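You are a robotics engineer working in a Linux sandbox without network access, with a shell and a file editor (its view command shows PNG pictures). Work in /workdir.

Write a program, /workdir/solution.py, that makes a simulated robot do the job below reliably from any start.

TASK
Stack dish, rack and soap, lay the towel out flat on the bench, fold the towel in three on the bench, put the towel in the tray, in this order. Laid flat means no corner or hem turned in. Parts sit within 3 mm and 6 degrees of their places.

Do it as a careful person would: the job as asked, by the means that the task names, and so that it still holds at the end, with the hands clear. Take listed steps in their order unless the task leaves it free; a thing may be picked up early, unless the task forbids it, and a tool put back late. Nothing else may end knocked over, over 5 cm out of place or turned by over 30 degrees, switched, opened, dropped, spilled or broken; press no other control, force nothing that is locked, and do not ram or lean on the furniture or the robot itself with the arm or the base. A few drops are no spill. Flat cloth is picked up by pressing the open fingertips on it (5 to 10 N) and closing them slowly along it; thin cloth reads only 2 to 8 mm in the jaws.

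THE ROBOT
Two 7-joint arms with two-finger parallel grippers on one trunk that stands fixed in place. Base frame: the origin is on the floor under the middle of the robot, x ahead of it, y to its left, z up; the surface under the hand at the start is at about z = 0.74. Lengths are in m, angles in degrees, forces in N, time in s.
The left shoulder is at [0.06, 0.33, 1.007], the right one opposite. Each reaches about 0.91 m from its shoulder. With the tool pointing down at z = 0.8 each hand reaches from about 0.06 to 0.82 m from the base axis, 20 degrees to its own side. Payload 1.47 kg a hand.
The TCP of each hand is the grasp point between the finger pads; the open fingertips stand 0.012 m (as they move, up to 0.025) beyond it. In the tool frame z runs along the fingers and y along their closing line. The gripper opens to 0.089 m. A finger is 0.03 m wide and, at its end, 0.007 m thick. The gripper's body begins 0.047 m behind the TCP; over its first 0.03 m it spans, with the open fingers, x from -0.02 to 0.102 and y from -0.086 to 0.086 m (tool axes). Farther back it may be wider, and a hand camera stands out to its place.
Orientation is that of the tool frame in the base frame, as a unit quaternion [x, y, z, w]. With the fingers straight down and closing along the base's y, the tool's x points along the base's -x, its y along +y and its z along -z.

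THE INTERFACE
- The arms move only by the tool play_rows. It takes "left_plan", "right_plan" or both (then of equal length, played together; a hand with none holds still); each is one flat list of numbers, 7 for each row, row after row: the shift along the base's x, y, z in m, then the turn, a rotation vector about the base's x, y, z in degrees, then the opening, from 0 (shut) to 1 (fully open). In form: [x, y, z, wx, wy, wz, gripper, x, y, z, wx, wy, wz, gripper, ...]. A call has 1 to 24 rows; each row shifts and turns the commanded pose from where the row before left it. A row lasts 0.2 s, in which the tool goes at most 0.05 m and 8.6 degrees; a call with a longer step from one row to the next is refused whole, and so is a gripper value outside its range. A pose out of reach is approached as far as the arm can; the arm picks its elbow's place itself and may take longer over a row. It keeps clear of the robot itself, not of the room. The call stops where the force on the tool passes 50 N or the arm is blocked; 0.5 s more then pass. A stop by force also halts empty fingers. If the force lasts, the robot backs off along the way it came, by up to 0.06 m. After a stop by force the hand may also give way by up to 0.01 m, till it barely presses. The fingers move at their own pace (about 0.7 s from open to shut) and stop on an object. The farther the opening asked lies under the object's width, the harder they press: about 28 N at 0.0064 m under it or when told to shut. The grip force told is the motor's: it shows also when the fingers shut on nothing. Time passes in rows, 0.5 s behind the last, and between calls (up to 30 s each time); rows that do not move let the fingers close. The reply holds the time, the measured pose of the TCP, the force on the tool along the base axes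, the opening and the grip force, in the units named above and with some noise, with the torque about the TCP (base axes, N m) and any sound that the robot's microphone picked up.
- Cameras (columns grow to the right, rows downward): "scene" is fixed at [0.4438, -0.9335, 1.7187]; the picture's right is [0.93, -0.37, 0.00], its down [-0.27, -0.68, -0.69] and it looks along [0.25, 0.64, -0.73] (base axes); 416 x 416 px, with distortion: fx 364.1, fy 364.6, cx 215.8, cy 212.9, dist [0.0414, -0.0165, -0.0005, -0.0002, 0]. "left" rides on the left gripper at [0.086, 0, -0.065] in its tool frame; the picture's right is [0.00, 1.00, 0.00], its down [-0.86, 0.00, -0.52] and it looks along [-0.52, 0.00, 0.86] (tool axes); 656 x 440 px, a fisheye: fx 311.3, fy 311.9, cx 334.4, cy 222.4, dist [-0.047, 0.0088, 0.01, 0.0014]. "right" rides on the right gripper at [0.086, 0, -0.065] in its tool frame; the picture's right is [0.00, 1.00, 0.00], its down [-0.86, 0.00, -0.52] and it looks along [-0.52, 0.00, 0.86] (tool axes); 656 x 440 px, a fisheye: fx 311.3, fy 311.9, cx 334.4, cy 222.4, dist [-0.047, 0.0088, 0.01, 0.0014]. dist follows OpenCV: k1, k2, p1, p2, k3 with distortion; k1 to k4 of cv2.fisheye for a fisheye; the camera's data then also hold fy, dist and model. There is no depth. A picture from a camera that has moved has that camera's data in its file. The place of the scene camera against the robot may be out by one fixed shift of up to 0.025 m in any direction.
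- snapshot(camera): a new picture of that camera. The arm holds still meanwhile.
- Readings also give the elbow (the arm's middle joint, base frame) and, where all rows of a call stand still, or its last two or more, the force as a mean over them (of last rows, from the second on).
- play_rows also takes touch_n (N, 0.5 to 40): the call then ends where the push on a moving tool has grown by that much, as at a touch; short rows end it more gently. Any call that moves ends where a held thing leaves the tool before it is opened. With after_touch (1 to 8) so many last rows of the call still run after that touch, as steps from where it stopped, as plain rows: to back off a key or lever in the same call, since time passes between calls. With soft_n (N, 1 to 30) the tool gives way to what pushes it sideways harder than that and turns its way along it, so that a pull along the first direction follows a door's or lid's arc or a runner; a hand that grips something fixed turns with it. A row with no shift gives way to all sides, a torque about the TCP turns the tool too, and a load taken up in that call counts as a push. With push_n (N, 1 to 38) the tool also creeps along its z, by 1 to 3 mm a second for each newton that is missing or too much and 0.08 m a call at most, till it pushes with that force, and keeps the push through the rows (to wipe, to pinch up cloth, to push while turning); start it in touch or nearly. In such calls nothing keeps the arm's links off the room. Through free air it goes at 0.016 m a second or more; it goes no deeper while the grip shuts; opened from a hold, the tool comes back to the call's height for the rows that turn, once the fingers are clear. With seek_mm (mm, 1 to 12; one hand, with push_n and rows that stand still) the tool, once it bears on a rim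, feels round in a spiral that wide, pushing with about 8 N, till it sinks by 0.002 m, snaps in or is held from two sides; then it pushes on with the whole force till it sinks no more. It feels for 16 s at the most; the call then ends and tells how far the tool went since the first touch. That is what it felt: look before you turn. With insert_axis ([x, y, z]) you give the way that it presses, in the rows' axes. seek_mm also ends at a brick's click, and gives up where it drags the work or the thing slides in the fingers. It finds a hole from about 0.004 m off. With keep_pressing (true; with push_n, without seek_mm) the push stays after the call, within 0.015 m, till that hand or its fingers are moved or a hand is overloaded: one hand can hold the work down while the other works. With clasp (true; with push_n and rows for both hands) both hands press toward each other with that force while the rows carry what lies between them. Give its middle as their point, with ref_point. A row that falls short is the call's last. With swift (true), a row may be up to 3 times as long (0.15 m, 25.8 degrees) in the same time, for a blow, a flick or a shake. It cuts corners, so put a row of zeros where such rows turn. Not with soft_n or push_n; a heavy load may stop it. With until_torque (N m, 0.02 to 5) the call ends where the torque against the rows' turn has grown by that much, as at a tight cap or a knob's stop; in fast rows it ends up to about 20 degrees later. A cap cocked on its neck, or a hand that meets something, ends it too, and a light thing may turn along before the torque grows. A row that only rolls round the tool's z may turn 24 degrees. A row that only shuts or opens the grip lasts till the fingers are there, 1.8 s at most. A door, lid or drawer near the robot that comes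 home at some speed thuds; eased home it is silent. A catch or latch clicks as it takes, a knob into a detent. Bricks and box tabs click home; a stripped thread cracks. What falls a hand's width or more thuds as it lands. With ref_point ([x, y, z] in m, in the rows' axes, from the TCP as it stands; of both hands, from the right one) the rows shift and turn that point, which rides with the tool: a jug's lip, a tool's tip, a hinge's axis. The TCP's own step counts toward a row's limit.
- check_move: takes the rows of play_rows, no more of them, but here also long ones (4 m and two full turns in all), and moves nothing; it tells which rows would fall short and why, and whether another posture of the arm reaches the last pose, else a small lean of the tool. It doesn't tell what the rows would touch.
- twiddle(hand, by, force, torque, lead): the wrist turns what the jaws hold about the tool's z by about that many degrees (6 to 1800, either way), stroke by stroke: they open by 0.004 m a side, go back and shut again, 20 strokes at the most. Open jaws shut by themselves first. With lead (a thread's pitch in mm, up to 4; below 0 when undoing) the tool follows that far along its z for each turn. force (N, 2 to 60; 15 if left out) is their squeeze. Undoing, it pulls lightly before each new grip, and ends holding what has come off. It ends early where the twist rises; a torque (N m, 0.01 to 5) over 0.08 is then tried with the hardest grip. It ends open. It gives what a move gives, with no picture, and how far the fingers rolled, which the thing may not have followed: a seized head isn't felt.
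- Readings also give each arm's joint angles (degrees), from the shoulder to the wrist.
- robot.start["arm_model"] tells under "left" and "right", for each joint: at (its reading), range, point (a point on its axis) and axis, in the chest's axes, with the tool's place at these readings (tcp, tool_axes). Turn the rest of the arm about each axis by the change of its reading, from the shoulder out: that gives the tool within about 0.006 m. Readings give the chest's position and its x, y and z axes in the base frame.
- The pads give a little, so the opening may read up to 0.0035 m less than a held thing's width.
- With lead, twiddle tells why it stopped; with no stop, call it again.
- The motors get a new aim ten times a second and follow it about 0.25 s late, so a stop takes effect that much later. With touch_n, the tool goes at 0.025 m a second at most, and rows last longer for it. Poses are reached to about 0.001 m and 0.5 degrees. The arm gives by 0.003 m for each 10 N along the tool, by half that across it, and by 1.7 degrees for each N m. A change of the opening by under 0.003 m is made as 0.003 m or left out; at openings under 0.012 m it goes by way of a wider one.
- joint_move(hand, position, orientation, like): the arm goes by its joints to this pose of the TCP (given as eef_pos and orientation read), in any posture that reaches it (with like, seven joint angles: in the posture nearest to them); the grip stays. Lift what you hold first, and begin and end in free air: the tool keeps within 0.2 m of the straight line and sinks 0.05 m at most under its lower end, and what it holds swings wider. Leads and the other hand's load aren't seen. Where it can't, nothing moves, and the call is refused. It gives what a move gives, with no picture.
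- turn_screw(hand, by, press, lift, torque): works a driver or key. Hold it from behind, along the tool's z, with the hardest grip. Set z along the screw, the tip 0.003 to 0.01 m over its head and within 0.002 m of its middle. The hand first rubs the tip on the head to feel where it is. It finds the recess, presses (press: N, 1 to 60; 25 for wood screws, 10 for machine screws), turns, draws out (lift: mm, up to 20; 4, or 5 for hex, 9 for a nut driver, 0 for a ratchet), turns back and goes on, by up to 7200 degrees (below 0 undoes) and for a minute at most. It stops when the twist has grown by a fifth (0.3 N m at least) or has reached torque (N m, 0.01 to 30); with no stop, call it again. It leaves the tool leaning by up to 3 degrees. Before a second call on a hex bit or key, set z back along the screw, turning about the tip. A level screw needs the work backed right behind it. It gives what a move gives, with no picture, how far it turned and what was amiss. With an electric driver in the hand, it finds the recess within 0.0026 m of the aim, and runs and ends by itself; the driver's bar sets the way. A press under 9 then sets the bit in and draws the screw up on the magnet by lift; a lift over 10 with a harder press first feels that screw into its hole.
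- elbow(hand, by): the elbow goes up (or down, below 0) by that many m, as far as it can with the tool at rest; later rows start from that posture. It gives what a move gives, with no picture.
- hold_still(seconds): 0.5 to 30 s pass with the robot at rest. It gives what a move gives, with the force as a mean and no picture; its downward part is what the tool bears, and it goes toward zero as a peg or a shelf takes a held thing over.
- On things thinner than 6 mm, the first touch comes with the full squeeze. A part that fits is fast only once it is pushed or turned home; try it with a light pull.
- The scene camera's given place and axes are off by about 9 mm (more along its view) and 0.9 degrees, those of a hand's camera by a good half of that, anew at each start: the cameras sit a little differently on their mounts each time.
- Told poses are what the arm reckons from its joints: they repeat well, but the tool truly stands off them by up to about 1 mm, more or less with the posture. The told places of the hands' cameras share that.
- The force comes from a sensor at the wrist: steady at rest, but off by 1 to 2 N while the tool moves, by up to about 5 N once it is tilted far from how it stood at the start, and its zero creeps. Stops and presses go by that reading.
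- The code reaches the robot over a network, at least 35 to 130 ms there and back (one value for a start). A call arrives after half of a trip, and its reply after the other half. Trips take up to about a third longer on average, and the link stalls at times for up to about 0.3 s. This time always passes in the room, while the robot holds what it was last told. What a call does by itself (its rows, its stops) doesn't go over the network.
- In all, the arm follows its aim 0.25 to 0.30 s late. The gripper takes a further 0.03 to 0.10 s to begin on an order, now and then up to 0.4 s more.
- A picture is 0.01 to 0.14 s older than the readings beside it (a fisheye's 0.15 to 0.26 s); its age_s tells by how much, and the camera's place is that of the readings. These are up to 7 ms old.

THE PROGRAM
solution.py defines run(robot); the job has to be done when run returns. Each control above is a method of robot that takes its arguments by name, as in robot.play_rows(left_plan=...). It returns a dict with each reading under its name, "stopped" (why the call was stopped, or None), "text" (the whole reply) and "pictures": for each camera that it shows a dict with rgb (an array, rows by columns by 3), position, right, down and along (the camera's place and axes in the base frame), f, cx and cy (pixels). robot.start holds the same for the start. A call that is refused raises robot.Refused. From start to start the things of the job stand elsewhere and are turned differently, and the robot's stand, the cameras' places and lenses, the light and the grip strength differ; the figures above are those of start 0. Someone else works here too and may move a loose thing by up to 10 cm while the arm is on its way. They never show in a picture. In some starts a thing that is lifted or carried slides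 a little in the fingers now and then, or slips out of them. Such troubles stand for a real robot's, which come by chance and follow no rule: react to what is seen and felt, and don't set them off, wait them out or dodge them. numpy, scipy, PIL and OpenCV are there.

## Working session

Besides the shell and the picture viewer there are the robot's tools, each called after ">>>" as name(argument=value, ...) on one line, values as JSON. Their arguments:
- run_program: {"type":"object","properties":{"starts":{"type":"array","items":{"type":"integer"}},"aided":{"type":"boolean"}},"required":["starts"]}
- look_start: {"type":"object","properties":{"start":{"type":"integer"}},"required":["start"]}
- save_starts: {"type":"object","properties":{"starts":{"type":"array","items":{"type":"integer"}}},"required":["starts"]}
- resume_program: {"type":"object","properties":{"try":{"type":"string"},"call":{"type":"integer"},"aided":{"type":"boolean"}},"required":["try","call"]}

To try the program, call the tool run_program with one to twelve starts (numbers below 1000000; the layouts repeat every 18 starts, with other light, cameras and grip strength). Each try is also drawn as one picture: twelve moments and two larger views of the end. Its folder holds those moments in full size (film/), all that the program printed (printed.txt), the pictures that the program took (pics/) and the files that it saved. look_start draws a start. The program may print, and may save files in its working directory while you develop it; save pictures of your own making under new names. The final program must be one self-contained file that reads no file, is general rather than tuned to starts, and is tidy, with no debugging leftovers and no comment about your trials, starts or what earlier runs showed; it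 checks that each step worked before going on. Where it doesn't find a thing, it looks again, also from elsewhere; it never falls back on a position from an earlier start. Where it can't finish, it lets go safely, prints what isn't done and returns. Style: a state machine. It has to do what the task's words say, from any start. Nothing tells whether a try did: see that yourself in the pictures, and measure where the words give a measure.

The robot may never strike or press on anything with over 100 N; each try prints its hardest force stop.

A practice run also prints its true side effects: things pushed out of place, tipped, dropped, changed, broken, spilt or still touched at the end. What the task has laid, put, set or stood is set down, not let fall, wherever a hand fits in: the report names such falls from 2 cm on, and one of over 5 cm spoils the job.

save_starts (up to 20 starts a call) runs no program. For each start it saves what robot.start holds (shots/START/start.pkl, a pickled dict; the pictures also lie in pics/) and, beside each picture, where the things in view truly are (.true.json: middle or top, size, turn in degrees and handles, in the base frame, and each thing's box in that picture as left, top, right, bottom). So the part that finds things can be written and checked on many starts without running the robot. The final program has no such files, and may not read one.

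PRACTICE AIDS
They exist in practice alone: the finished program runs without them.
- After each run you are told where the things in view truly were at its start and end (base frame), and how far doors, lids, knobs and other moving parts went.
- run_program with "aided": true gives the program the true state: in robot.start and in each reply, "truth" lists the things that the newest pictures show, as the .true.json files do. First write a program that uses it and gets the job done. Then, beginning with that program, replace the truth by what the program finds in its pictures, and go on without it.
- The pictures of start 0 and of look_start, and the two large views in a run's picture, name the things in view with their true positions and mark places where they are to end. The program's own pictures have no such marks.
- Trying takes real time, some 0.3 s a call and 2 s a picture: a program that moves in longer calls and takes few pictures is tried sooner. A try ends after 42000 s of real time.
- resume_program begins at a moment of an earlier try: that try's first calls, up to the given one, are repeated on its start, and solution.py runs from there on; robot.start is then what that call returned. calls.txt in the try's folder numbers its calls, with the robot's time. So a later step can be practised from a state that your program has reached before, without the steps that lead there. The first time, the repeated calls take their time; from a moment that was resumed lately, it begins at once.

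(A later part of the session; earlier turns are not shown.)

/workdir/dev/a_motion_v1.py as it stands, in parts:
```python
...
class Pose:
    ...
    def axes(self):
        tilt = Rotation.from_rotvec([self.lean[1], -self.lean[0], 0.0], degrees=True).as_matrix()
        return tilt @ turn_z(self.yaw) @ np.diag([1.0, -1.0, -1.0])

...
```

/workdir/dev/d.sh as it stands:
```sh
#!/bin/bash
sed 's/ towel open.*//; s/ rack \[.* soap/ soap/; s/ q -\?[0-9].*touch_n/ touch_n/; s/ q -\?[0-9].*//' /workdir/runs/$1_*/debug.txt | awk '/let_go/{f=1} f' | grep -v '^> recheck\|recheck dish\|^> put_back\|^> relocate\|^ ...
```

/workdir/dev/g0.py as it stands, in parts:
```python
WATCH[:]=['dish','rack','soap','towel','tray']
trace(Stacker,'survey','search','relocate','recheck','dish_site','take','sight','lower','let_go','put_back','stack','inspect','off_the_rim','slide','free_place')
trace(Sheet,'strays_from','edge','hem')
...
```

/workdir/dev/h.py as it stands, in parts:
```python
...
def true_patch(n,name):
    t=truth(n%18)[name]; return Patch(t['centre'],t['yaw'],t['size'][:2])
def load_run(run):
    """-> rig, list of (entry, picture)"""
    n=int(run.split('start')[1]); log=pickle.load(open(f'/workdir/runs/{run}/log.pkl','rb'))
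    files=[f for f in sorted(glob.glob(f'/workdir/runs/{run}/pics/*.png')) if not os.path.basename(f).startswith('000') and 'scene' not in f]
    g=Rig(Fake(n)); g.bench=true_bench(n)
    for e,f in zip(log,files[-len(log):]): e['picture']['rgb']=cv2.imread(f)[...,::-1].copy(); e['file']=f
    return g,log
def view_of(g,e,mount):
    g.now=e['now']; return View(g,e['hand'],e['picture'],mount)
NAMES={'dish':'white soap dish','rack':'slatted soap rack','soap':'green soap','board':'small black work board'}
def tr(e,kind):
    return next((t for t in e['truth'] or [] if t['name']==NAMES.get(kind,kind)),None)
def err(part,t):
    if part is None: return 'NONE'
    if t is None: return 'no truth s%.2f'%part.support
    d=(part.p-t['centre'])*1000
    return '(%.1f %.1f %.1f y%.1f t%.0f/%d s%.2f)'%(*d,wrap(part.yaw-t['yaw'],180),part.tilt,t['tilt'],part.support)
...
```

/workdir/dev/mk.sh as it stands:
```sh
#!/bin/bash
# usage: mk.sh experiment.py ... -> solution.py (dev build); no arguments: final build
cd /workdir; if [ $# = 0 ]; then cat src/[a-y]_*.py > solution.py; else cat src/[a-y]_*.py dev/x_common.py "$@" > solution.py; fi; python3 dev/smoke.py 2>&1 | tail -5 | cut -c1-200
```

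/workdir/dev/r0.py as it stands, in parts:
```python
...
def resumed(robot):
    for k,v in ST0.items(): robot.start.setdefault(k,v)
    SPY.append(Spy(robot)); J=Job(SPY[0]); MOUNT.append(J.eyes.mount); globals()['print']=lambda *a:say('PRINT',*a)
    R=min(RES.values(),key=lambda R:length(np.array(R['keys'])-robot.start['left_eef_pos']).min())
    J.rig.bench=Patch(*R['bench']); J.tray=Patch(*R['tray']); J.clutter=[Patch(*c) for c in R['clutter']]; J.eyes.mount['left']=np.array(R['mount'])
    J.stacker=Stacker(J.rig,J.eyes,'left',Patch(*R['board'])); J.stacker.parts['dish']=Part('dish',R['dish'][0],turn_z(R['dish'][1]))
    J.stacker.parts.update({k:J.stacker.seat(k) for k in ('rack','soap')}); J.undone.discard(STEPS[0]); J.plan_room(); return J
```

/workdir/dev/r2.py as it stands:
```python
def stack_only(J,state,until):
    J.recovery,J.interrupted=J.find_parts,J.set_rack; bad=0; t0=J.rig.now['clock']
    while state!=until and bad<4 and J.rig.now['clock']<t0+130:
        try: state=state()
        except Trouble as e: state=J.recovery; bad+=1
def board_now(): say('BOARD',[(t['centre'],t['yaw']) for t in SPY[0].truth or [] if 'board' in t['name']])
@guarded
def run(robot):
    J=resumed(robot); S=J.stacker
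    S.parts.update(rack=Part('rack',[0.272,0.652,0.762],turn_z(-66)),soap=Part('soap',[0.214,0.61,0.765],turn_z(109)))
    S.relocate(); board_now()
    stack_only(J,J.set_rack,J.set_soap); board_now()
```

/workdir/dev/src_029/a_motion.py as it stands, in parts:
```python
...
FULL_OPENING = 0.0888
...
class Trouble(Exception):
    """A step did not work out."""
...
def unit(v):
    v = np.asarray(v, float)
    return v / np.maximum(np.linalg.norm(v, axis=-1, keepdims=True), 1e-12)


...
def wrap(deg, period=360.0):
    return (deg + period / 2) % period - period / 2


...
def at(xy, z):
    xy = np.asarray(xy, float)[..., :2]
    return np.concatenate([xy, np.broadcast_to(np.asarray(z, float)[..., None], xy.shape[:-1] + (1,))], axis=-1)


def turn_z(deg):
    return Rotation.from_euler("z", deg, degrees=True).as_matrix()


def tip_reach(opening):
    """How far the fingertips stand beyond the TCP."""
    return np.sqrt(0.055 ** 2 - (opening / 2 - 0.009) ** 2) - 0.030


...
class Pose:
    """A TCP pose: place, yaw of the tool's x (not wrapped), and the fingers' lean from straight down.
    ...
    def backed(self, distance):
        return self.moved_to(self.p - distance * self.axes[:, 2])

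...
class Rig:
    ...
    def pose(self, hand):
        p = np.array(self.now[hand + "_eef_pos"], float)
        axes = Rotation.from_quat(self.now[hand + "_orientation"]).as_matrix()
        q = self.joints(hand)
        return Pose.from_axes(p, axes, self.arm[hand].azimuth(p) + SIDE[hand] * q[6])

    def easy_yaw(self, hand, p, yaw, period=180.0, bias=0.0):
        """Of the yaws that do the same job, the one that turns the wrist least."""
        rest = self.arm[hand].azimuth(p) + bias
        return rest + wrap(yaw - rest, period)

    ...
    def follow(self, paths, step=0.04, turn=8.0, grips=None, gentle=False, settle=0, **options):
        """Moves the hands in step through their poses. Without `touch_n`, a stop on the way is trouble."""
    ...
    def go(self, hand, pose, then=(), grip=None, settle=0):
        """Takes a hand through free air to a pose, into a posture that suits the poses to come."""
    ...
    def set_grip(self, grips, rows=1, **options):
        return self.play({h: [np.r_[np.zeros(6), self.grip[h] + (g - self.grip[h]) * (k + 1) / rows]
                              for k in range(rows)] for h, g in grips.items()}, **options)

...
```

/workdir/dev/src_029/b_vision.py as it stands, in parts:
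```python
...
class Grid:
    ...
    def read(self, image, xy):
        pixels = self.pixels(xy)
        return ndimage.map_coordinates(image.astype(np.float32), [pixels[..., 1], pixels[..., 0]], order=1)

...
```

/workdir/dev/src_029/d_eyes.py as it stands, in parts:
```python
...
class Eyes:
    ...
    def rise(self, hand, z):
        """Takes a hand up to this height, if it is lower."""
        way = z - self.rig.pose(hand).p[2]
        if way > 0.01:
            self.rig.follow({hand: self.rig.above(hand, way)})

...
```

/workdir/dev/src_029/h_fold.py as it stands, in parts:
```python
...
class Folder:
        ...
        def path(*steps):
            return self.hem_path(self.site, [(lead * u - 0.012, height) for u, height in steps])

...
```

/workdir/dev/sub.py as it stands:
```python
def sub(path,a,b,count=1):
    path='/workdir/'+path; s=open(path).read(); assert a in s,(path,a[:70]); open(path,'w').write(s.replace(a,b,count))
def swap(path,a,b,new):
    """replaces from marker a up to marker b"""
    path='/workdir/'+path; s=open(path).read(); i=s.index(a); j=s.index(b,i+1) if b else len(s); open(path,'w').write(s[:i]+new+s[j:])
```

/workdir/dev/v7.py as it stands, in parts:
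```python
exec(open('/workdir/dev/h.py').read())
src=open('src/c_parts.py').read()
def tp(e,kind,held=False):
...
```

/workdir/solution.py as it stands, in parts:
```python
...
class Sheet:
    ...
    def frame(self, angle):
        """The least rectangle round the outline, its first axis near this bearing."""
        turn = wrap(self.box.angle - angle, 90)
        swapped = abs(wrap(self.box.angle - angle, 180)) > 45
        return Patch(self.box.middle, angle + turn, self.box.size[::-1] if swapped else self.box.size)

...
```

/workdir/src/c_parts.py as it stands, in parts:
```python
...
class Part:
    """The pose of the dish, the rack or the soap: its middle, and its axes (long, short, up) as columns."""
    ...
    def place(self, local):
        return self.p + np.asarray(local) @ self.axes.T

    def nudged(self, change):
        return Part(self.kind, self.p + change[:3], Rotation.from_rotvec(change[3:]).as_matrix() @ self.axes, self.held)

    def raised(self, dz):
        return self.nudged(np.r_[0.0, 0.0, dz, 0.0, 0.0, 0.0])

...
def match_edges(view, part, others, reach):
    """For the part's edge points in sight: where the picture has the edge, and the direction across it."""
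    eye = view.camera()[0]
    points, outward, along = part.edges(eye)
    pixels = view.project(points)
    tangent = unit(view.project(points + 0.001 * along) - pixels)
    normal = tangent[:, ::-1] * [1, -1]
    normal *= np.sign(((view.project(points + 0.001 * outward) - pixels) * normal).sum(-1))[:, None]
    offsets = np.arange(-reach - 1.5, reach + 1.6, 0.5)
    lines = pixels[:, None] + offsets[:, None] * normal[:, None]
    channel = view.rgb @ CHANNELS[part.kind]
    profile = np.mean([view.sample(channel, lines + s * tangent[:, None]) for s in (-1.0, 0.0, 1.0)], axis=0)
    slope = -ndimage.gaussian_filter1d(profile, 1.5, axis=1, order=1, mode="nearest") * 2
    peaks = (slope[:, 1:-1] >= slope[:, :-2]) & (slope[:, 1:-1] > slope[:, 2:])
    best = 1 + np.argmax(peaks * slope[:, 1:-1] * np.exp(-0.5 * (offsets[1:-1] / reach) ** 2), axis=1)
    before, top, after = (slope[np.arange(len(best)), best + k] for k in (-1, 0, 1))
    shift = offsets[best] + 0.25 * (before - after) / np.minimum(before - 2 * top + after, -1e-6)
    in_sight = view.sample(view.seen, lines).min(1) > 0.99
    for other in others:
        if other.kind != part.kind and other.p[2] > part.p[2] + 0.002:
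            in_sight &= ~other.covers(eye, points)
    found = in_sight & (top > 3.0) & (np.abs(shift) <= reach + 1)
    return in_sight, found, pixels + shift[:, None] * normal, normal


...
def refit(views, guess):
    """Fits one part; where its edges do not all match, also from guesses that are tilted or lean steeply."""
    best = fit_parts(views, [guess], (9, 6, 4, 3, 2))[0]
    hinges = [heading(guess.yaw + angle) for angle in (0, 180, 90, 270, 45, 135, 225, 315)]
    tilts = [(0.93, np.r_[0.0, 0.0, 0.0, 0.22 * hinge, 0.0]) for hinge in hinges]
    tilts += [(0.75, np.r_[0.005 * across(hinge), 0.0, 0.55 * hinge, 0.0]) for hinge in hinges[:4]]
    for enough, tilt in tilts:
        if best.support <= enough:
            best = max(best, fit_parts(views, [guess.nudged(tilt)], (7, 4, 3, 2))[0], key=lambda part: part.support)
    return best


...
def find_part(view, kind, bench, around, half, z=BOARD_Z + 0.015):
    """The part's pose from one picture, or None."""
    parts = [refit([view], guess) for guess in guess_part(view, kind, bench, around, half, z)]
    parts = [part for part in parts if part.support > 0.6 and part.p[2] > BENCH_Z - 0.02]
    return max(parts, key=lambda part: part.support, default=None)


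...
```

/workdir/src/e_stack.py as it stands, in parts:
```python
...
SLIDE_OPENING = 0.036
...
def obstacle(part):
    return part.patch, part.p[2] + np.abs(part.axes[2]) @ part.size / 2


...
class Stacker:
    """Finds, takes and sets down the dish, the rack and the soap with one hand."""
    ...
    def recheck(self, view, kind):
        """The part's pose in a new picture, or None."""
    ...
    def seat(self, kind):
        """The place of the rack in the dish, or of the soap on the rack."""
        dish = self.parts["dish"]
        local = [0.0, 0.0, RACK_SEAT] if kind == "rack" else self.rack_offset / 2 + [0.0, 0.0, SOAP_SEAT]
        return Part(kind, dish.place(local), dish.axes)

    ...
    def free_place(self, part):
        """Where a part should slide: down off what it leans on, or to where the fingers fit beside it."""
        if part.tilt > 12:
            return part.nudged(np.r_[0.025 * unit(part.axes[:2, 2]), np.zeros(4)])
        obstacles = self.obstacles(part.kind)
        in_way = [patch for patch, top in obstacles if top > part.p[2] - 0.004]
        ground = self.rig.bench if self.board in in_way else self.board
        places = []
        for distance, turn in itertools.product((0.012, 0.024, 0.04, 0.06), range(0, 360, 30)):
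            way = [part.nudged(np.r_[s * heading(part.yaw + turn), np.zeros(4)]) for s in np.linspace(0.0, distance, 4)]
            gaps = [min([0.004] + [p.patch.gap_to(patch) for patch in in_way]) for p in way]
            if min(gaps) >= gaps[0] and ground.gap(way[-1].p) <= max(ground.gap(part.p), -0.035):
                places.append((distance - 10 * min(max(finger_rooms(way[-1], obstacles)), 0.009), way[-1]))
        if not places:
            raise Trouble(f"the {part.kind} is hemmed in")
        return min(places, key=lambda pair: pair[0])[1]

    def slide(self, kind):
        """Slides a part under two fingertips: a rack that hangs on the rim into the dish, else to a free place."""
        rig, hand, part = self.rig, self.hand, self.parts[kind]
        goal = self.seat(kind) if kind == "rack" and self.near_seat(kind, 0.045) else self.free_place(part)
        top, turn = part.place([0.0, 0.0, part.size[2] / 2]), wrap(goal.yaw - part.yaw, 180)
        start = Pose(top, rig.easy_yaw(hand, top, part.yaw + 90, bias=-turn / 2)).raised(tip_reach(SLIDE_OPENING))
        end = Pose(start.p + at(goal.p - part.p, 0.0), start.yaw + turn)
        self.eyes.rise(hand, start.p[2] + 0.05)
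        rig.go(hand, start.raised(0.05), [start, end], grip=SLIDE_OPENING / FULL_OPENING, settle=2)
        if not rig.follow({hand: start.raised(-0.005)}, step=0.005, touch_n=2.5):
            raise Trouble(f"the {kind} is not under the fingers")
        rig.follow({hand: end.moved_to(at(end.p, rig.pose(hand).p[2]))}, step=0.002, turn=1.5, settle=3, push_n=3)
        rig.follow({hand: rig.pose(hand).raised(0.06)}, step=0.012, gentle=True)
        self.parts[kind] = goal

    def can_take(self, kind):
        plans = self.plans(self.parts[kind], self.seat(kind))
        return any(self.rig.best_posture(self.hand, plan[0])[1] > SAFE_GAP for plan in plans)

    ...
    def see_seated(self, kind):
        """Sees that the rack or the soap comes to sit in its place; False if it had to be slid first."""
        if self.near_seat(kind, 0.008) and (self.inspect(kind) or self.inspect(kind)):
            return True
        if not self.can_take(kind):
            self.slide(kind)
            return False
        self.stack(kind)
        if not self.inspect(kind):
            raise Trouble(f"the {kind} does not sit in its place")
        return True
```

>>> resume_program(try="030_start21", call=55, aided=true)

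```text
start 21: the program ran to its end; ended at 173 s after 41 calls; force stops 0; side effects: none; picture: runs/039_start21/film.png
truly, at the start (base frame, m): white soap dish middle [0.394, 0.759, 0.763], turned -102.0 degrees; slatted soap rack middle [0.3, 0.663, 0.762], turned -66.0 degrees; green soap middle [0.214, 0.61, 0.765], turned 109.0 degrees; towel middle [0.562, 0.38, 0.765], its own corners [[0.591, 0.294, 0.743], [0.626, 0.394, 0.743], [0.591, 0.499, 0.743], [0.537, 0.304, 0.786]], 20% lying open; bench top [0.689, 0.444, 0.74], turned -59.0 degrees; tray inside top [0.718, 0.084, 0.745], turned -71.0 degrees; tray middle [0.718, 0.084, 0.754], turned -71.0 degrees; small black work board middle [0.311, 0.667, 0.746], turned -68.0 degrees
truly, at the end (base frame, m): white soap dish middle [0.37, 0.713, 0.763], turned -66.0 degrees; slatted soap rack middle [0.37, 0.712, 0.768], turned -66.0 degrees; green soap middle [0.371, 0.714, 0.789], turned 114.0 degrees; towel middle [0.562, 0.38, 0.765], its own corners [[0.591, 0.294, 0.743], [0.626, 0.394, 0.743], [0.591, 0.499, 0.743], [0.537, 0.304, 0.786]], 20% lying open; bench top [0.689, 0.444, 0.74], turned -59.0 degrees; tray inside top [0.718, 0.084, 0.745], turned -71.0 degrees; small black work board middle [0.311, 0.667, 0.746], turned -68.0 degrees
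```

```bash
cd /workdir && dev/d.sh 039
```

```text
> let_go
# 17 LOOK left [3] dish [0.398, 0.72, 0.763] y-68.0 t0 soap [0.312, 0.689, 0.765] y116.0 t0
< recheck rack[0.3988 0.7218 0.7679] y-67.7 t0.9 s0.91
< recheck soap[0.377  0.7226 0.7585] y112.0 t0.9 s0.92
> inspect rack
# 19 LOOK left [4] dish [0.398, 0.72, 0.763] y-68.0 t0 soap [0.312, 0.689, 0.765] y116.0 t0
< inspect True
> slide soap
> free_place soap[0.377  0.7226 0.7585] y112.0 t0.9 s0.92
< free_place soap[0.3213 0.7001 0.7585] y112.0 t0.9 s0.00
# 27 LOOK left [5] dish [0.37, 0.713, 0.763] y-66.0 t0 soap [0.288, 0.68, 0.765] y112.0 t0
< recheck rack[0.3693 0.7122 0.7675] y-66.3 t0.6 s0.89
< recheck soap[0.2877 0.6798 0.7641] y112.2 t1.6 s0.00
> stack soap
# 29 LOOK left [6] dish [0.37, 0.713, 0.763] y-66.0 t0 soap [0.288, 0.68, 0.765] y112.0 t0
< recheck soap[0.2881 0.6797 0.7648] y112.1 t0.2 s1.00
# 31 LOOK left [7] dish [0.37, 0.713, 0.763] y-66.0 t0 soap [0.288, 0.68, 0.765] y112.0 t0
< recheck soap[0.2879 0.6797 0.765 ] y112.1 t0.7 s1.00
< take 113.7973
# 36 LOOK left [8] dish [0.37, 0.713, 0.763] y-66.0 t0 soap [0.371, 0.714, 0.797] y114.0 t0
< sight True
> let_go
> inspect soap
# 41 LOOK left [9] dish [0.37, 0.713, 0.763] y-66.0 t0 soap [0.371, 0.714, 0.789] y114.0 t0
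```

```bash
cd /workdir && python3 - <<'EOF'
import sys; sys.path.insert(0,'dev')
from sub import sub
sub('src/c_parts.py','''    for enough, tilt in tilts:
''','''    if guess.kind == "soap":
        tilts += [(0.85, np.r_[0.0, 0.0, 0.008, np.pi / 2 * hinge, 0.0]) for hinge in hinges[:2]]
    for enough, tilt in tilts:
''')
sub('src/c_parts.py','''        if other.kind != part.kind and other.p[2] > part.p[2] + 0.002:
''','''        if other.size[0] < part.size[0] and other.p[2] > part.p[2] + 0.002:
''')
sub('src/e_stack.py','''            return part.nudged(np.r_[0.025 * unit(part.axes[:2, 2]), np.zeros(4)])
''','''            downhill = unit(part.axes[:2, 2])
            if part.tilt > 60:
                downhill *= np.sign(downhill @ (part.p - self.parts["dish"].p)[:2])
            return part.nudged(np.r_[0.028 * downhill, np.zeros(4)])
''')
sub('src/e_stack.py','''        top, turn = part.place([0.0, 0.0, part.size[2] / 2]), wrap(goal.yaw - part.yaw, 180)
''','''        top, turn = at(part.p, obstacle(part)[1]), wrap(goal.yaw - part.yaw, 180)
''')
sub('src/e_stack.py','''        rig.go(hand, start.raised(0.05), [start, end], grip=SLIDE_OPENING / FULL_OPENING, settle=2)
        if not rig.follow({hand: start.raised(-0.005)}, step=0.005, touch_n=2.5):
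''','''        rig.go(hand, start.raised(0.05), [start, end], grip=SLIDE_OPENING / FULL_OPENING, settle=2)
        if not rig.follow({hand: start.raised(part.p[2] - top[2])}, step=0.005, touch_n=2.5) or rig.pose(hand).p[2] > start.p[2] + 0.008:
''')
EOF
cat > dev/m5.py <<'EOF'
exec(open('/workdir/dev/h.py').read())
for run,ks in (('039_start21',[3]),('038_start21',range(3,12))):
  g,log=load_run(run)
  for k in ks:
    e=log[k]; v=view_of(g,e,e['mount']); t=tr(e,'soap'); S=Stacker(g,None,'left',true_patch(21,NAMES['board'])); d=tr(e,'dish')
    S.parts['dish']=Part('dish',d['centre'],turn_z(d['yaw'])); S.parts['rack']=S.seat('rack'); s=S.seat('soap'); S.parts['soap']=s.nudged(np.r_[s.axes@[0,-0.034,0.009],0,0,-0.14])
    print(run,k,err(S.recheck(v,'soap'),t),err(find_part(v,'soap',g.bench,t['centre'],0.2),t))
EOF
python3 dev/m5.py; grep -n 'snapshot' runs/038_start21/calls.txt | sed -n 18,26p
```

```text
039_start21 3 (-0.4 0.2 0.0 y0.4 t0/0 s1.00) (-0.4 0.2 0.0 y0.4 t0/0 s1.00)
038_start21 3 (-0.4 -0.6 1.6 y-0.3 t90/90 s1.00) (-0.4 -0.6 1.5 y-0.3 t90/90 s1.00)
038_start21 4 (11.9 6.4 16.1 y2.4 t5/90 s0.60) (0.1 -0.3 0.7 y-0.1 t90/90 s1.00)
038_start21 5 NONE NONE
038_start21 6 (-1.8 -0.2 0.8 y-0.1 t85/90 s1.00) (-0.5 -3.6 0.2 y-0.3 t85/90 s0.90)
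038_start21 7 NONE NONE
038_start21 8 (0.6 -0.7 1.2 y-0.3 t89/90 s1.00) (0.4 -0.3 1.1 y-0.3 t89/90 s1.00)
038_start21 9 NONE NONE
038_start21 10 (-1.9 -0.6 -0.1 y-0.4 t84/90 s1.00) (-2.8 1.9 1.8 y-0.2 t85/90 s0.92)
038_start21 11 NONE NONE
60:60 106.3 s snapshot
62:62 107.8 s snapshot
70:70 123.8 s snapshot
72:72 127.1 s snapshot
75:75 132.3 s snapshot
79:79 139.2 s snapshot
81:81 142.9 s snapshot
84:84 147.4 s snapshot
87:87 153.0 s snapshot
```

```bash
cd /workdir && python3 - <<'EOF'
import sys; sys.path.insert(0,'dev')
from sub import sub
sub('src/e_stack.py','''        if not rig.follow({hand: start.raised(part.p[2] - top[2])}, step=0.005, touch_n=2.5) or rig.pose(hand).p[2] > start.p[2] + 0.008:
''','''        touched = rig.follow({hand: start.raised(part.p[2] - top[2])}, step=0.005, touch_n=2.5)
        if not touched or rig.pose(hand).p[2] > start.p[2] + 0.008:
''')
EOF
cat > dev/r6.py <<'EOF'
@guarded
def run(robot):
    J=resumed(robot); S=J.stacker
    stack_only(J,J.find_parts,J.plan_room); board_now()
EOF
dev/mk.sh dev/g0.py dev/r0.py dev/r2.py dev/r6.py
```

```text
smoke ok
```

>>> resume_program(try="038_start21", call=69, aided=true)

```text
start 21: the program ran to its end; ended at 260 s after 44 calls; force stops 0; side effects: none; picture: runs/040_start21/film.png
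truly, at the start (base frame, m): white soap dish middle [0.394, 0.759, 0.763], turned -102.0 degrees; slatted soap rack middle [0.3, 0.663, 0.762], turned -66.0 degrees; green soap middle [0.214, 0.61, 0.765], turned 109.0 degrees; towel middle [0.562, 0.38, 0.765], its own corners [[0.591, 0.294, 0.743], [0.626, 0.394, 0.743], [0.591, 0.499, 0.743], [0.537, 0.304, 0.786]], 20% lying open; bench top [0.689, 0.444, 0.74], turned -59.0 degrees; tray inside top [0.718, 0.084, 0.745], turned -71.0 degrees; tray middle [0.718, 0.084, 0.754], turned -71.0 degrees; small black work board middle [0.311, 0.667, 0.746], turned -68.0 degrees
truly, at the end (base frame, m): white soap dish middle [0.398, 0.72, 0.763], turned -68.0 degrees; slatted soap rack middle [0.398, 0.721, 0.768], turned -68.0 degrees; green soap middle [0.209, 0.648, 0.776], turned 112.0 degrees; towel middle [0.562, 0.38, 0.765], its own corners [[0.591, 0.294, 0.743], [0.626, 0.394, 0.743], [0.591, 0.499, 0.743], [0.537, 0.304, 0.786]], 20% lying open; bench top [0.689, 0.444, 0.74], turned -59.0 degrees; tray inside top [0.718, 0.084, 0.745], turned -71.0 degrees; small black work board middle [0.311, 0.667, 0.746], turned -68.0 degrees
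```

```bash
cd /workdir && sed -i "s#/let_go/#/${3:-let_go}|relocate/#" dev/d.sh && dev/d.sh 040; cat src/g_open.py
```

```text
# 2 LOOK left [0] dish [0.398, 0.72, 0.763] y-68.0 t0 soap [0.334, 0.696, 0.776] y111.0 t90
< recheck rack[0.398  0.7217 0.7676] y-67.8 t1.4 s0.94
< recheck soap[0.3336 0.6956 0.7782] y-69.2 t90.2 s1.00
> inspect rack
# 4 LOOK left [1] dish [0.398, 0.72, 0.763] y-68.0 t0 soap [0.334, 0.696, 0.776] y111.0 t90
< inspect True
> slide soap
> free_place soap[0.3336 0.6956 0.7782] y-69.2 t90.2 s1.00
< free_place soap[0.3075 0.6857 0.7782] y-69.2 t90.2 s0.00
# 11 LOOK left [2] dish [0.398, 0.72, 0.763] y-68.0 t0 soap [0.309, 0.686, 0.776] y111.0 t90
< recheck rack[0.3979 0.7217 0.7673] y-67.6 t0.9 s0.90
< recheck soap[0.3103 0.6834 0.7773] y-69.1 t89.1 s0.75
> slide soap
> free_place soap[0.3103 0.6834 0.7773] y-69.1 t89.1 s0.75
< free_place soap[0.2841 0.6734 0.7773] y-69.1 t89.1 s0.00
# 17 LOOK left [3] dish [0.398, 0.72, 0.763] y-68.0 t0 soap [0.285, 0.677, 0.776] y111.0 t90
< recheck rack[0.3975 0.7214 0.7681] y-67.7 t0.5 s0.88
< recheck soap[0.2848 0.6753 0.7849] y-68.1 t83.1 s1.00
> slide soap
> free_place soap[0.2848 0.6753 0.7849] y-68.1 t83.1 s1.00
< free_place soap[0.2587 0.6651 0.7849] y-68.1 t83.1 s0.00
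# 23 LOOK left [4] dish [0.398, 0.72, 0.763] y-68.0 t0 soap [0.259, 0.668, 0.776] y112.0 t90
< recheck rack[0.3977 0.7212 0.7676] y-67.6 t0.8 s0.89
< recheck soap[0.2592 0.6684 0.7753] y-68.2 t89.6 s1.00


# ---------------------------------------------------------------- holding the towel

DEEP, SHALLOW = 0.035, 0.023
HANG_HEIGHT = 0.52
HALF_OPEN, NEARLY_OPEN = 0.55 * TOWEL_SIZE.prod(), 0.87 * TOWEL_SIZE.prod()
LOW_TOP, TALL_TOP = BENCH_Z + 0.033, BENCH_Z + 0.075


def both(u, v, height, most, along=None):
    """The same need of both hands at a site, each on its own side."""
    return [(h, (u, v * SIDE[h]), height, most, along) for h in HANDS]


class Hands:
    """Pinches, carries and lets go of cloth."""

    def __init__(self, rig, eyes, top):
        self.rig, self.eyes, self.top = rig, eyes, top
        self.flip = dict.fromkeys(HANDS, 0.0)
        self.alarms = 0
        flat = np.r_[Patch((-0.012, 0), 0, TOWEL_SIZE).outline(12), [(-0.225, 0.12), (-0.225, -0.12)]]
        pinching_near, pinching_far = both(-0.2, 0.125, 0.0, 35, 1), both(0.175, 0.125, 0.0, 35, 1)
        laying = both(-0.26, 0.125, 0.41, 65) + both(0.235, 0.125, 0.41, 65) + both(0.175, 0.125, 0.0, 35)
        self.site = top.site(flat, pinching_near + laying, wishes=pinching_far)
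        heap = [0.13 * heading(angle) for angle in range(0, 360, 45)]
        self.heap_site = top.site(heap, both(0.0, 0.1, 0.03, 10), turns=[0], facing=self.site.angle / 2)

    def holding(self):
        return [h for h in HANDS if self.rig.grip[h] == 0 and self.rig.opening(h) > 0.0015]

    def apart(self):
        return length(self.rig.pose("left").tips() - self.rig.pose("right").tips())

    def overlook(self, target, angle, z):
        """The whole outline from above, with the hands clear; it takes as many pictures as that needs."""
        rig, views = self.rig, []
        elsewhere = itertools.cycle((self.top.tray.middle, self.site.middle, self.top.board.middle, rig.bench.middle))
        for turn in (0, 0, 90, 0, 90, 45):
            hand = "left" if length(target - rig.arm["left"].shoulder[:2]) < 0.72 else "right"
            wrist = wrap(angle + 90 + turn - rig.arm[hand].azimuth(target) + 30 * SIDE[hand], 180) - 30 * SIDE[hand]
            self.eyes.park(OTHER[hand])
            try:
                views.append(self.eyes.look_over(hand, target, 0.46, wrist, 14))
                sheet = Sheet(views, rig.bench.place([-0.15, 0.0]), 0.65, z)
            except Trouble:
                target = next(elsewhere)
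                continue
            if not sheet.cut_off.any():
                return sheet
            target = (sheet.box.middle + sheet.outline[sheet.cut_off].mean(0)) / 2
        raise Trouble("the towel does not show as a whole")

    def see_unmoved(self, hand, sheet):
        """Looks from a hand that is about to pinch whether the towel still lies as it did.

        A raised fold seems displaced from so near, so each alarm in a row widens the tolerance.
        """
        self.alarms += 1
        near = Sheet([self.eyes.look(hand)], self.rig.pose(hand).tips(), 0.17, sheet.z)
        if near.strays_from(sheet) > 0.015 * self.alarms:
            raise Trouble("the towel has been moved")
        self.alarms = 0

    def fits(self, hand, grasp, opening):
        """Whether the arm reaches a grasp, and the fingers and the gripper's body have room there."""
        top = self.top
        fingers = grasp.p + np.array([(x, y * (opening / 2 + 0.008), 0.02) for x in (-0.015, 0.015) for y in (-1, 1)]) @ grasp.axes.T
        body = grasp.p + np.array([(x, y, -0.047) for x in (-0.02, 0.04, 0.102) for y in (-0.086, 0.0, 0.086)]) @ grasp.axes.T
        ground = np.select([top.tall_gap(body) < 0.015, top.gap(body) < 0.015], [TALL_TOP, LOW_TOP], BENCH_Z + 0.015)
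        return (top.finger_gap(fingers).min() > 0.003 and (body[:, 2] > ground).all()
                and self.rig.spare(hand, grasp.tips(), grasp.lean) > -0.006)

    def grasp(self, hand, xy, yaw, opening, most=30.0):
        """The pose that sets the open fingertips on the cloth at xy; it leans only about their closing line."""
        pose = self.rig.reaching(hand, xy, 0.008, yaw, heading(yaw), most)
        return pose.backed(tip_reach(opening) - SHUT_TIP).raised(0.015 * np.sin(np.radians(length(pose.lean))))

    def tip_grasp(self, hand, tip, inset=DEEP):
        """The grasp across a tip, with the camera outside it if that can be; or None."""
        xy, rig = tip.p - inset * tip.out, self.rig
        for flip in (0.0, 180.0):
            yaw = rig.easy_yaw(hand, xy, bearing(tip.out) + flip, 360.0)
            grasp = self.grasp(hand, xy, yaw, tip_opening(inset))
            if abs(yaw - rig.arm[hand].azimuth(xy)) < 158 and self.fits(hand, grasp, tip_opening(inset)):
                return grasp
        return None

    def pinch(self, grasps, opening, drift=(0.0, 0.0), force=7.0):
        """Presses the open fingertips on the cloth and shuts them slowly; tells whether all of them caught it."""
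        rig, share = self.rig, opening / FULL_OPENING
        rig.follow({h: grasp.backed(0.025) for h, grasp in grasps.items()}, step=0.02, grips=dict.fromkeys(grasps, share), settle=1)
        rig.follow(grasps, step=0.005, touch_n=4)
        rows = [np.r_[np.zeros(6), share]] * 4 + [np.r_[np.divide(drift, 8), np.zeros(4), share * k / 8] for k in range(7, -1, -1)]
        rig.play(dict.fromkeys(grasps, rows + [np.zeros(7)]), push_n=force)
        try:
            self.carry({h: rig.pose(h).raised(0.02) for h in grasps}, step=0.01)
        except Trouble:
            return False
        return True

    def take_tip(self, hand, tip, cost, inset):
        """Pinches the tip that has the least cost, once two looks agree on it."""
        rig, height, misses = self.rig, 0.13, 0
        for _ in range(7):
            grasp = self.tip_grasp(hand, tip, inset)
            if grasp is None:
                raise Trouble("the towel's tip is out of reach")
            self.eyes.rise(hand, grasp.p[2] + height)
            rig.go(hand, rig.above(hand, height, grasp), [grasp], grip=1.0, settle=2)
            tips = [t for t in Sheet([self.eyes.look(hand)], tip.p, 0.25).tips() if self.tip_grasp(hand, t, inset)]
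            if not tips:
                raise Trouble("no tip of the towel shows")
            before, tip = tip, min(tips, key=lambda t: cost(t, tip))
            if height < 0.1 and length(tip.p - before.p) < 0.015:
                grasp = self.tip_grasp(hand, tip, inset)
                self.flip[hand] = 0.0 if heading(grasp.yaw) @ tip.out > 0 else 180.0
                if self.pinch({hand: grasp}, tip_opening(inset)):
                    return
                self.let_go([hand])
                misses, inset = misses + 1, inset + 0.007
                if misses == 2:
                    break
            height = 0.065 if length(tip.p - before.p) < 0.08 or height > 0.1 else 0.13
            cost = nearness
        raise Trouble("the towel's tip was not caught")

    def held_at(self, hand, xy, height, out, way=None):
        """The pose that holds the pinched tip this high over xy, pointing along the bearing `out` as far as may be."""
        rest = self.rig.arm[hand].azimuth(xy)
        now = self.rig.pose(hand).yaw
        yaw = np.clip(now + wrap(out - self.flip[hand] - now), rest - 140, rest + 140)
        return self.rig.reaching(hand, xy, height, yaw, way)

    def carry(self, paths, step=0.03, **options):
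        """Moves hands that hold the cloth, and sees that they still do."""
        stopped = self.rig.follow(paths, step=step, **options)
        if not set(paths) <= set(self.holding()):
            raise Trouble("the towel has slipped out")
        return stopped

    def let_go(self, hands, opening=0.04, drift=(0.0, 0.0), wipe=(0.0, 0.0)):
        """Opens the fingers, none of them going any lower, and lifts them off the cloth.

        A drift while they open, or a wipe after it, lays down the strip that stood between them.
        """
        rig = self.rig
        shifts = {h: at(drift, abs(rig.pose(h).axes[2, 1]) * opening / 2) for h in hands}
        rig.play({h: [np.r_[shifts[h] / 4, np.zeros(3), opening / FULL_OPENING * k / 4] for k in range(1, 5)] for h in hands})
        wiped = {h: rig.pose(h).moved_to(rig.pose(h).p + at(wipe, 0.0)) for h in hands}
        rig.follow({h: [rig.above(h, dz, wiped[h]) for dz in (0.0, 0.08)] for h in hands}, step=0.016)

    def sink(self, hands):
        """Lowers the hands that hold the towel till it lies on a free part of the bench."""
        paths = {}
        for hand in hands:
            pose, xy = self.rig.pose(hand), self.heap_site.place([0.0, 0.1 * SIDE[hand] * (len(hands) - 1)])
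            height = np.clip(pose.tips()[2] - BENCH_Z, 0.1, 0.42)
            paths[hand] = [self.held_at(hand, xy, h, pose.yaw + self.flip[hand]) for h in (height, 0.03)]
        self.rig.follow(paths, step=0.03, gentle=True)

    def put_down(self):
        """After trouble: lays down what is still held, and opens both hands clear of it."""
        rig = self.rig
        for hand in HANDS:
            if rig.grip[hand] < 0.2 and (hand not in self.holding() or rig.pose(hand).tips()[2] < BENCH_Z + 0.045):
                self.let_go([hand])
        if len(self.holding()) == 2:
            try:
                self.sink(HANDS)
            except Trouble:
                rig.set_grip({"right": 0.5})
        holders = self.holding()
        if len(holders) == 1:
            self.eyes.park(OTHER[holders[0]])
            self.sink(holders)
        if holders:
            self.let_go(holders)


def tip_opening(inset):
    return min(2 * inset + 0.015, 0.075)


def nearness(tip, before):
    return length(tip.p - before.p)


# ---------------------------------------------------------------- opening the towel

class Opener:
    """Gets from a heap to two neighbouring corners, by way of the corners that hang lowest."""

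    def __init__(self, hands):
        self.hands, self.rig, self.eyes, self.top = hands, hands.rig, hands.eyes, hands.top
        self.holder = self.drop = None
        self.tried = []
        self.trails = {h: self.trail_site(h) for h in HANDS}
        ends = both(0.0, 0.34, 0.07, 30, 0) + both(0.18, 0.22, 0.3, 60, 0)
        self.across = self.top.site(Patch((0.09, 0.0), 0, (0.13, 0.24)).outline(), ends, wishes=both(0.11, -0.07, 0.0, 0),
                                    aloft=[(u, v) for u in (0.0, 0.1) for v in (-0.17, 0.17)], turns=range(-40, 41, 5))

    def trail_site(self, hand):
        """Where this hand trails the towel toward its own side, so that the other can take the trailing tip."""
        cloth = [(-0.02, 0.0), (0.08, 0.09), (0.08, -0.09), (0.22, 0.12), (0.22, -0.12)]
        hands = [(hand, (0.0, 0.0), HANG_HEIGHT, 60, None), (hand, (0.32, 0.0), 0.1, 40, None),
                 (OTHER[hand], (0.02, 0.0), 0.0, 0, None), (OTHER[hand], (0.12, 0.0), 0.0, 0, None)]
        return self.top.site(cloth, hands, aloft=[(0.29, 0.08), (0.29, -0.08), (-0.06, 0.06), (-0.06, -0.06)],
                             turns=range(-70, 71, 10), facing=90 * SIDE[hand])

    def take_heap(self, sheet):
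        """Pinches the towel where it comes to a point, best at one that has not been tried."""
        rig, choices = self.rig, []
        for tip, hand in itertools.product(sheet.tips(), HANDS):
            grasp = self.hands.tip_grasp(hand, tip)
            if grasp and rig.best_posture(hand, [rig.above(hand, 0.13, grasp), grasp])[1] > SAFE_GAP:
                cost = abs(tip.spread - 80) / 30 - 15 * np.clip(self.top.gap([tip.p])[0], 0.0, 0.08) + length(grasp.lean) / 10
                cost += abs(grasp.yaw - rig.arm[hand].azimuth(tip.p) - 60 * SIDE[hand]) / 200
                choices.append((cost + 2 * sum(nearness(tip, before) < 0.02 for before in self.tried), hand, tip))
        if not choices:
            raise Trouble("the towel shows no tip within reach")
        _, self.holder, tip = min(choices, key=lambda choice: choice[0])
        self.tried.append(tip)
        self.eyes.park(OTHER[self.holder])
        self.hands.take_tip(self.holder, tip, nearness, SHALLOW if sheet.area > HALF_OPEN else DEEP)

    def hang(self):
        """Lifts the towel till it hangs free, and measures it with the other hand's camera."""
        rig, hand, site = self.rig, self.holder, self.trails[self.holder]
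        looker, plans = OTHER[hand], []
        for swing, distance, lean in itertools.product((50, 70, 30, 90), (0.27, 0.23), (35, 25)):
            way = heading(rig.arm[looker].azimuth(site.middle) - SIDE[looker] * swing)
            plans.append(([Pose(at(site.middle - distance * way, BENCH_Z + 0.26), bearing(way) + 90 * SIDE[looker], lean * way)],))
        pose = rig.pick(looker, plans)[0][0]
        self.eyes.rise(looker, BENCH_Z + 0.15)
        rig.go(looker, pose, grip=1.0)
        path = [self.hands.held_at(hand, site.place([u, 0.0]), height, site.angle) for u, height in ((0.13, 0.38), (0.0, HANG_HEIGHT))]
        self.hands.carry({hand: [rig.pose(hand).raised(0.04)] + path}, gentle=True, settle=4)
        self.drop = max(hanging_length(self.eyes.look(looker), rig.pose(hand).tips()), 0.22)

    def trail(self):
        """Lays the lowest tip on the bench, and pinches it with the other hand."""
        hand, site = self.holder, self.trails[self.holder]
        path = [self.hands.held_at(hand, site.place([u, 0.0]), self.drop + dz, site.angle) for u, dz in ((0.0, 0.02), (0.1, -0.025), (0.32, -0.15))]
        self.hands.carry({hand: path}, gentle=True)
        guess = Tip(site.place([0.07, 0.0]), -site.axes[0], 90.0)
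        self.hands.take_tip(OTHER[hand], guess, lambda tip, _: site.local(tip.p)[0] + 0.0005 * tip.spread, SHALLOW)
        self.holder = OTHER[hand]

    def hand_over(self):
        """The hand that held the towel first lays its part down and lets go."""
        old = OTHER[self.holder]
        site = self.trails[old]
        self.hands.carry({old: self.hands.held_at(old, site.place([0.25, 0.0]), 0.04, site.angle)})
        self.hands.let_go([old])

    def diagonal_poses(self, u, width, height):
        """Poses that hold the diagonal; the hands lean inward, so that their cameras face the cloth."""
        site, poses = self.across, {}
        for hand in HANDS:
            pose = self.hands.held_at(hand, site.place([u, SIDE[hand] * width / 2]), height, site.angle + SIDE[hand] * 90, site.axes[0])
            lean = pose.lean - SIDE[hand] * site.axes[1] * max(30 - length(pose.lean), 0.0)
            poses[hand] = Pose(pose.tips(), pose.yaw, lean).backed(SHUT_TIP)
        return poses

    def trail_peaks(self):
        """Draws the diagonal between the hands straight, and lays the two corners that hang from it on the bench."""
        hands = self.hands
        poses = self.diagonal_poses(0.17, min(hands.apart(), 0.35), 0.36)
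        hands.carry({h: [self.rig.pose(h).raised(0.03), poses[h]] for h in HANDS}, gentle=True, settle=2)
        hands.carry(self.diagonal_poses(0.17, 0.435, 0.36), step=0.004, touch_n=3)
        steps = [self.diagonal_poses(u, hands.apart(), height) for u, height in ((0.19, 0.24), (0.0, 0.1))]
        hands.carry({h: [poses[h] for poses in steps] for h in HANDS}, gentle=True, settle=2)

    def take_peak(self):
        """Keeps the hand that is nearer to the better of these corners, and pinches that corner with the other."""
        hands, site = self.hands, self.across
        sheet = Sheet([self.eyes.look(h) for h in HANDS], site.place([0.1, 0.0]), 0.3)
        choices = []
        for tip in sheet.tips():
            u, v = site.local(tip.p)
            taker = "right" if v > 0 else "left"
            grasp = hands.tip_grasp(taker, tip, SHALLOW)
            if u > 0.06 and 0.02 < abs(v) < 0.13 and tip.out @ site.axes[0] > 0.7 and grasp:
                doubled = self.rig.opening(OTHER[taker]) > 0.0095
                cost = abs(tip.spread - 90) / 20 + abs(abs(v) - 0.07) / 0.03 - u / 0.02 + doubled + length(grasp.lean) / 10
                choices.append((cost, taker, tip))
        if not choices:
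            raise Trouble("no corner trails clearly")
        _, self.holder, tip = min(choices, key=lambda choice: choice[0])
        side = SIDE[self.holder]
        hands.carry({self.holder: hands.held_at(self.holder, site.place([0.04, side * 0.14]), 0.04, site.angle + side * 90)})
        hands.let_go([self.holder])
        hands.take_tip(self.holder, tip, nearness, SHALLOW)
```

```bash
cd /workdir && python3 - <<'EOF'
import sys; sys.path.insert(0,'dev')
from sub import sub
sub('src/e_stack.py','''            downhill = unit(part.axes[:2, 2])
            if part.tilt > 60:
                downhill *= np.sign(downhill @ (part.p - self.parts["dish"].p)[:2])
            return part.nudged(np.r_[0.028 * downhill, np.zeros(4)])
''','''            return part.nudged(np.r_[0.025 * unit(part.axes[:2, 2]), np.zeros(4)])
''')
sub('src/e_stack.py','''    def can_take(self, kind):
''','''    def lay_flat(self, kind):
        """Takes a part that stands on its narrow side by its top, and tips it over, away from the dish."""
        rig, hand, part = self.rig, self.hand, self.parts[kind]
        _, height, width = part.size
        away = unit(part.axes[:2, 2] * (part.axes[:2, 2] @ (part.p - self.parts["dish"].p)[:2]))
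        foot, yaw = part.p - [0.0, 0.0, height / 2], rig.easy_yaw(hand, part.p, part.yaw)
        grasp, tipped = (Pose(foot, yaw, -lean * away).backed(height - 0.012 + tip_reach(width)) for lean in (0.0, 28.0))
        self.eyes.rise(hand, grasp.p[2] + 0.05)
        rig.go(hand, grasp.raised(0.05), [grasp, tipped], grip=2 * width / FULL_OPENING, settle=2)
        if rig.follow({hand: grasp}, step=0.005, touch_n=4):
            raise Trouble(f"the fingers met something at the {kind}")
        rig.set_grip({hand: (width - 0.004) / FULL_OPENING}, rows=3)
        rig.follow({hand: tipped.raised(0.004)}, turn=3.0, touch_n=8)
        rig.set_grip({hand: 2.5 * width / FULL_OPENING}, rows=8)
        rig.follow({hand: grasp.raised(0.05)}, step=0.012, gentle=True)

    def can_take(self, kind):
''')
sub('src/e_stack.py','''            self.slide(kind)
            return False
''','''            (self.lay_flat if self.parts[kind].tilt > 65 else self.slide)(kind)
            return False
''')
sub('src/e_stack.py','False if it had to be slid first','False if it had to be moved for a grasp first')
EOF
sed -i "s/'slide','free_place')/'slide','free_place','lay_flat')/" dev/g0.py
dev/mk.sh dev/g0.py dev/r0.py dev/r2.py dev/r6.py
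```

```text
smoke ok
```

>>> resume_program(try="038_start21", call=69, aided=true)

```text
start 21: the program ran to its end; ended at 201 s after 47 calls; force stops 0; side effects: none; picture: runs/041_start21/film.png
truly, at the start (base frame, m): white soap dish middle [0.394, 0.759, 0.763], turned -102.0 degrees; slatted soap rack middle [0.3, 0.663, 0.762], turned -66.0 degrees; green soap middle [0.214, 0.61, 0.765], turned 109.0 degrees; towel middle [0.562, 0.38, 0.765], its own corners [[0.591, 0.294, 0.743], [0.626, 0.394, 0.743], [0.591, 0.499, 0.743], [0.537, 0.304, 0.786]], 20% lying open; bench top [0.689, 0.444, 0.74], turned -59.0 degrees; tray inside top [0.718, 0.084, 0.745], turned -71.0 degrees; tray middle [0.718, 0.084, 0.754], turned -71.0 degrees; small black work board middle [0.311, 0.667, 0.746], turned -68.0 degrees
truly, at the end (base frame, m): white soap dish middle [0.392, 0.718, 0.763], turned -68.0 degrees; slatted soap rack middle [0.391, 0.719, 0.768], turned -68.0 degrees; green soap middle [0.392, 0.719, 0.789], turned 112.0 degrees; towel middle [0.562, 0.38, 0.765], its own corners [[0.591, 0.294, 0.743], [0.626, 0.394, 0.743], [0.591, 0.499, 0.743], [0.537, 0.304, 0.786]], 20% lying open; bench top [0.689, 0.444, 0.74], turned -59.0 degrees; tray inside top [0.718, 0.084, 0.745], turned -71.0 degrees; small black work board middle [0.311, 0.667, 0.746], turned -68.0 degrees
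```

```bash
cd /workdir && dev/d.sh 041
```

```text
# 2 LOOK left [0] dish [0.398, 0.72, 0.763] y-68.0 t0 soap [0.334, 0.696, 0.776] y111.0 t90
< recheck rack[0.398  0.7217 0.7675] y-67.8 t1.3 s0.94
< recheck soap[0.3336 0.6956 0.7783] y-69.2 t90.2 s1.00
> inspect rack
# 4 LOOK left [1] dish [0.398, 0.72, 0.763] y-68.0 t0 soap [0.334, 0.696, 0.776] y111.0 t90
< inspect True
> lay_flat soap
# 12 LOOK left [2] dish [0.398, 0.72, 0.763] y-68.0 t0 soap [0.318, 0.688, 0.765] y110.0 t180
< recheck rack[0.3976 0.7214 0.7674] y-67.6 t0.7 s0.89
< recheck soap[0.3176 0.688  0.7653] y-69.9 t1.1 s1.00
> stack soap
# 14 LOOK left [3] dish [0.398, 0.72, 0.763] y-68.0 t0 soap [0.318, 0.688, 0.765] y110.0 t180
< recheck soap[0.318  0.6881 0.7647] y-70.0 t0.6 s1.00
# 16 LOOK left [4] dish [0.398, 0.72, 0.763] y-68.0 t0 soap [0.318, 0.688, 0.765] y110.0 t180
< recheck soap[0.318  0.6879 0.7648] y-70.0 t0.7 s1.00
< take -67.5762
# 23 LOOK left [5] dish [0.39, 0.718, 0.763] y-68.0 t0 soap [0.398, 0.721, 0.798] y112.0 t179
< sight TROUBLE the dish has been moved
< stack TROUBLE the dish has been moved
FAIL set_soap the dish has been moved
> let_go
# 30 LOOK left [6] dish [0.392, 0.718, 0.763] y-68.0 t0 soap [0.318, 0.688, 0.765] y110.0 t180
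< recheck rack[0.391  0.7189 0.7676] y-68.1 t0.6 s0.90
< recheck soap[0.3181 0.6883 0.765 ] y-69.6 t0.7 s1.00
```

```bash
cd /workdir; python3 - <<'EOF'
s=open('src/a_motion.py').read()
if not s.startswith('"""'):
    s='''"""Stacks dish, rack and soap, lays the towel flat, folds it in three and puts it in the tray.

`Job`, at the end of this file, is the state machine. Everything is found in the pictures of the hand cameras;
each step is looked at before the next one begins, and is repeated if it did not work.
Lengths are in m and angles in degrees, in the robot's base frame.
"""

'''+s
    open('src/a_motion.py','w').write(s)
EOF
dev/mk.sh; python3 - <<'EOF'
import ast,re
s=open('/workdir/solution.py').read(); t=ast.parse(s)
names=set()
for n in ast.walk(t):
    if isinstance(n,(ast.FunctionDef,ast.ClassDef)): names.add(n.name)
    if isinstance(n,ast.Name) and isinstance(n.ctx,ast.Store): names.add(n.id)
    if isinstance(n,ast.Attribute) and isinstance(n.ctx,ast.Store): names.add(n.attr)
loads={n.id for n in ast.walk(t) if isinstance(n,ast.Name) and isinstance(n.ctx,ast.Load)}|{n.attr for n in ast.walk(t) if isinstance(n,ast.Attribute) and isinstance(n.ctx,ast.Load)}
print('unused',names-loads)
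for f in ast.walk(t):
    if isinstance(f,ast.FunctionDef):
        L={n.id for n in ast.walk(f) if isinstance(n,ast.Name) and isinstance(n.ctx,ast.Load)}; St={n.id for n in ast.walk(f) if isinstance(n,ast.Name) and isinstance(n.ctx,ast.Store)}|{a.arg for a in f.args.args}
        if St-L-{'_','self'}: print(f.name,St-L-{'_','self'})
import collections
print(sorted(collections.Counter(len(l)//10*10 for l in s.split('\n') if len(l)>120).items()), len(s.split('\n')))
print([l for l in s.split('\n') if '#' in l and not l.strip().startswith('# ---')])
EOF
sed -n 110,160p src/b_vision.py; cat dev/smoke.py
```

```text
smoke ok
unused {'_', 'wait', '__init__'}
[(120, 27), (130, 15), (140, 2)] 2151
["# By the number of folds: the outline's size and its tolerance, the least share of its box that it fills,", '# its deepest dent, and the most that a corner may lack.', "# The sides to which the two hands' cameras point along a hem, and how far apart the hands must then be."]
    def match(self, evidence, size, angles, profile):
        """The rectangle of this size that fits the evidence best, and how well.

        The profile tells what the evidence counts for, by its distance outside the rectangle's edge.
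        """
        reach = int((length(size) / 2 + max(profile)) / self.pitch) + 1
        offsets = np.stack(np.meshgrid(*[np.arange(-reach, reach + 1) * self.pitch] * 2), -1)

        def fit(angle):
            kernel = np.interp(Patch((0, 0), angle, size).gap(offsets), list(profile), list(profile.values()))
            score = cv2.filter2D(evidence.astype(np.float32), -1, kernel, borderType=cv2.BORDER_CONSTANT)
            _, top, _, where = cv2.minMaxLoc(score)
            return top * self.pitch ** 2, angle, where

        rough = max(map(fit, angles))[1]
        score, angle, where = max(map(fit, rough + (angles[1] - angles[0]) * np.linspace(-0.8, 0.8, 9)))
        return Patch(self.place(where), angle, size), score


def find_bench(views):
    """The bench's top, its first axis pointing away from the robot."""
    grid = Grid((0.7, 0.0), 1.0, BENCH_Z, 0.006)
    evidence = 0.0
    for view in views:
        found = view.classes(grid.points)
        evidence = evidence + np.where(found == WOOD, 1.0, np.where(found == UNSEEN, 0.0, -0.5))
    return grid.match(evidence, BENCH_SIZE, np.arange(-45.0, 46.0, 3.0), {-0.004: 1, 0.004: -1, 0.06: -1, 0.064: 0})[0]


def find_tray(view, bench):
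    """The tray, by the band of shade along its walls, or None."""
    grid = Grid(view.camera()[0], 0.6, BENCH_Z + 0.012, 0.004)
    wood = (view.classes(grid.points) == WOOD) & (bench.gap(grid.points) < 0.03)
    bright = view.sample(view.colour[..., 2], view.project(grid.points)) * wood
    around = cv2.GaussianBlur(bright, (0, 0), 7) / (cv2.GaussianBlur(wood.astype(np.float32), (0, 0), 7) + 1e-3)
    shade = np.clip((around - bright - 0.08) / 0.12, 0.0, 1.0) * wood
    tray, score = grid.match(shade, TRAY_SIZE, bench.angle + np.arange(-90.0, 90.0, 3.0),
                             {-0.04: 0, -0.03: -0.5, -0.02: 0, -0.006: 1, 0.008: 0})
    return tray if score > 0.0056 else None


def find_clutter(views, bench, known):
    """Rectangles round whatever else stands on the bench."""
    grid = Grid(bench.middle, 0.7, BENCH_Z, 0.005)
    found = np.array([view.classes(grid.points) for view in views])
    strange = (found != UNSEEN).any(0) & ~np.isin(found, (WOOD, PINK)).any(0) & (bench.gap(grid.points) < -0.03)
    for patch in known:
        strange &= patch.gap(grid.points) > 0.03
    return [grid.box(blob) for blob in grid.blobs(ndimage.binary_opening(strange, iterations=2), 0.003)]
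"""runs solution.py on a kinematic fake that shows the start pictures; stops after some calls"""
import runpy,os
__name__='x'; exec(open('/workdir/dev/sim.py').read())
class R(Sim):
    n=0
    def read(s): return {**{k:v for k,v in s.start.items() if k!='pictures'},'text':'',**super().read()}
    def snapshot(s,camera):
        s.n+=1
        if s.n>5: raise SystemExit('smoke ok')
        return {'pictures':{camera:s.start['pictures'][camera]}}
os.makedirs('/tmp/smoke',exist_ok=True); os.chdir('/tmp/smoke'); runpy.run_path('/workdir/solution.py')['run'](R(0)); print('ENDED EARLY'); os.system('tail -5 debug.txt')
```

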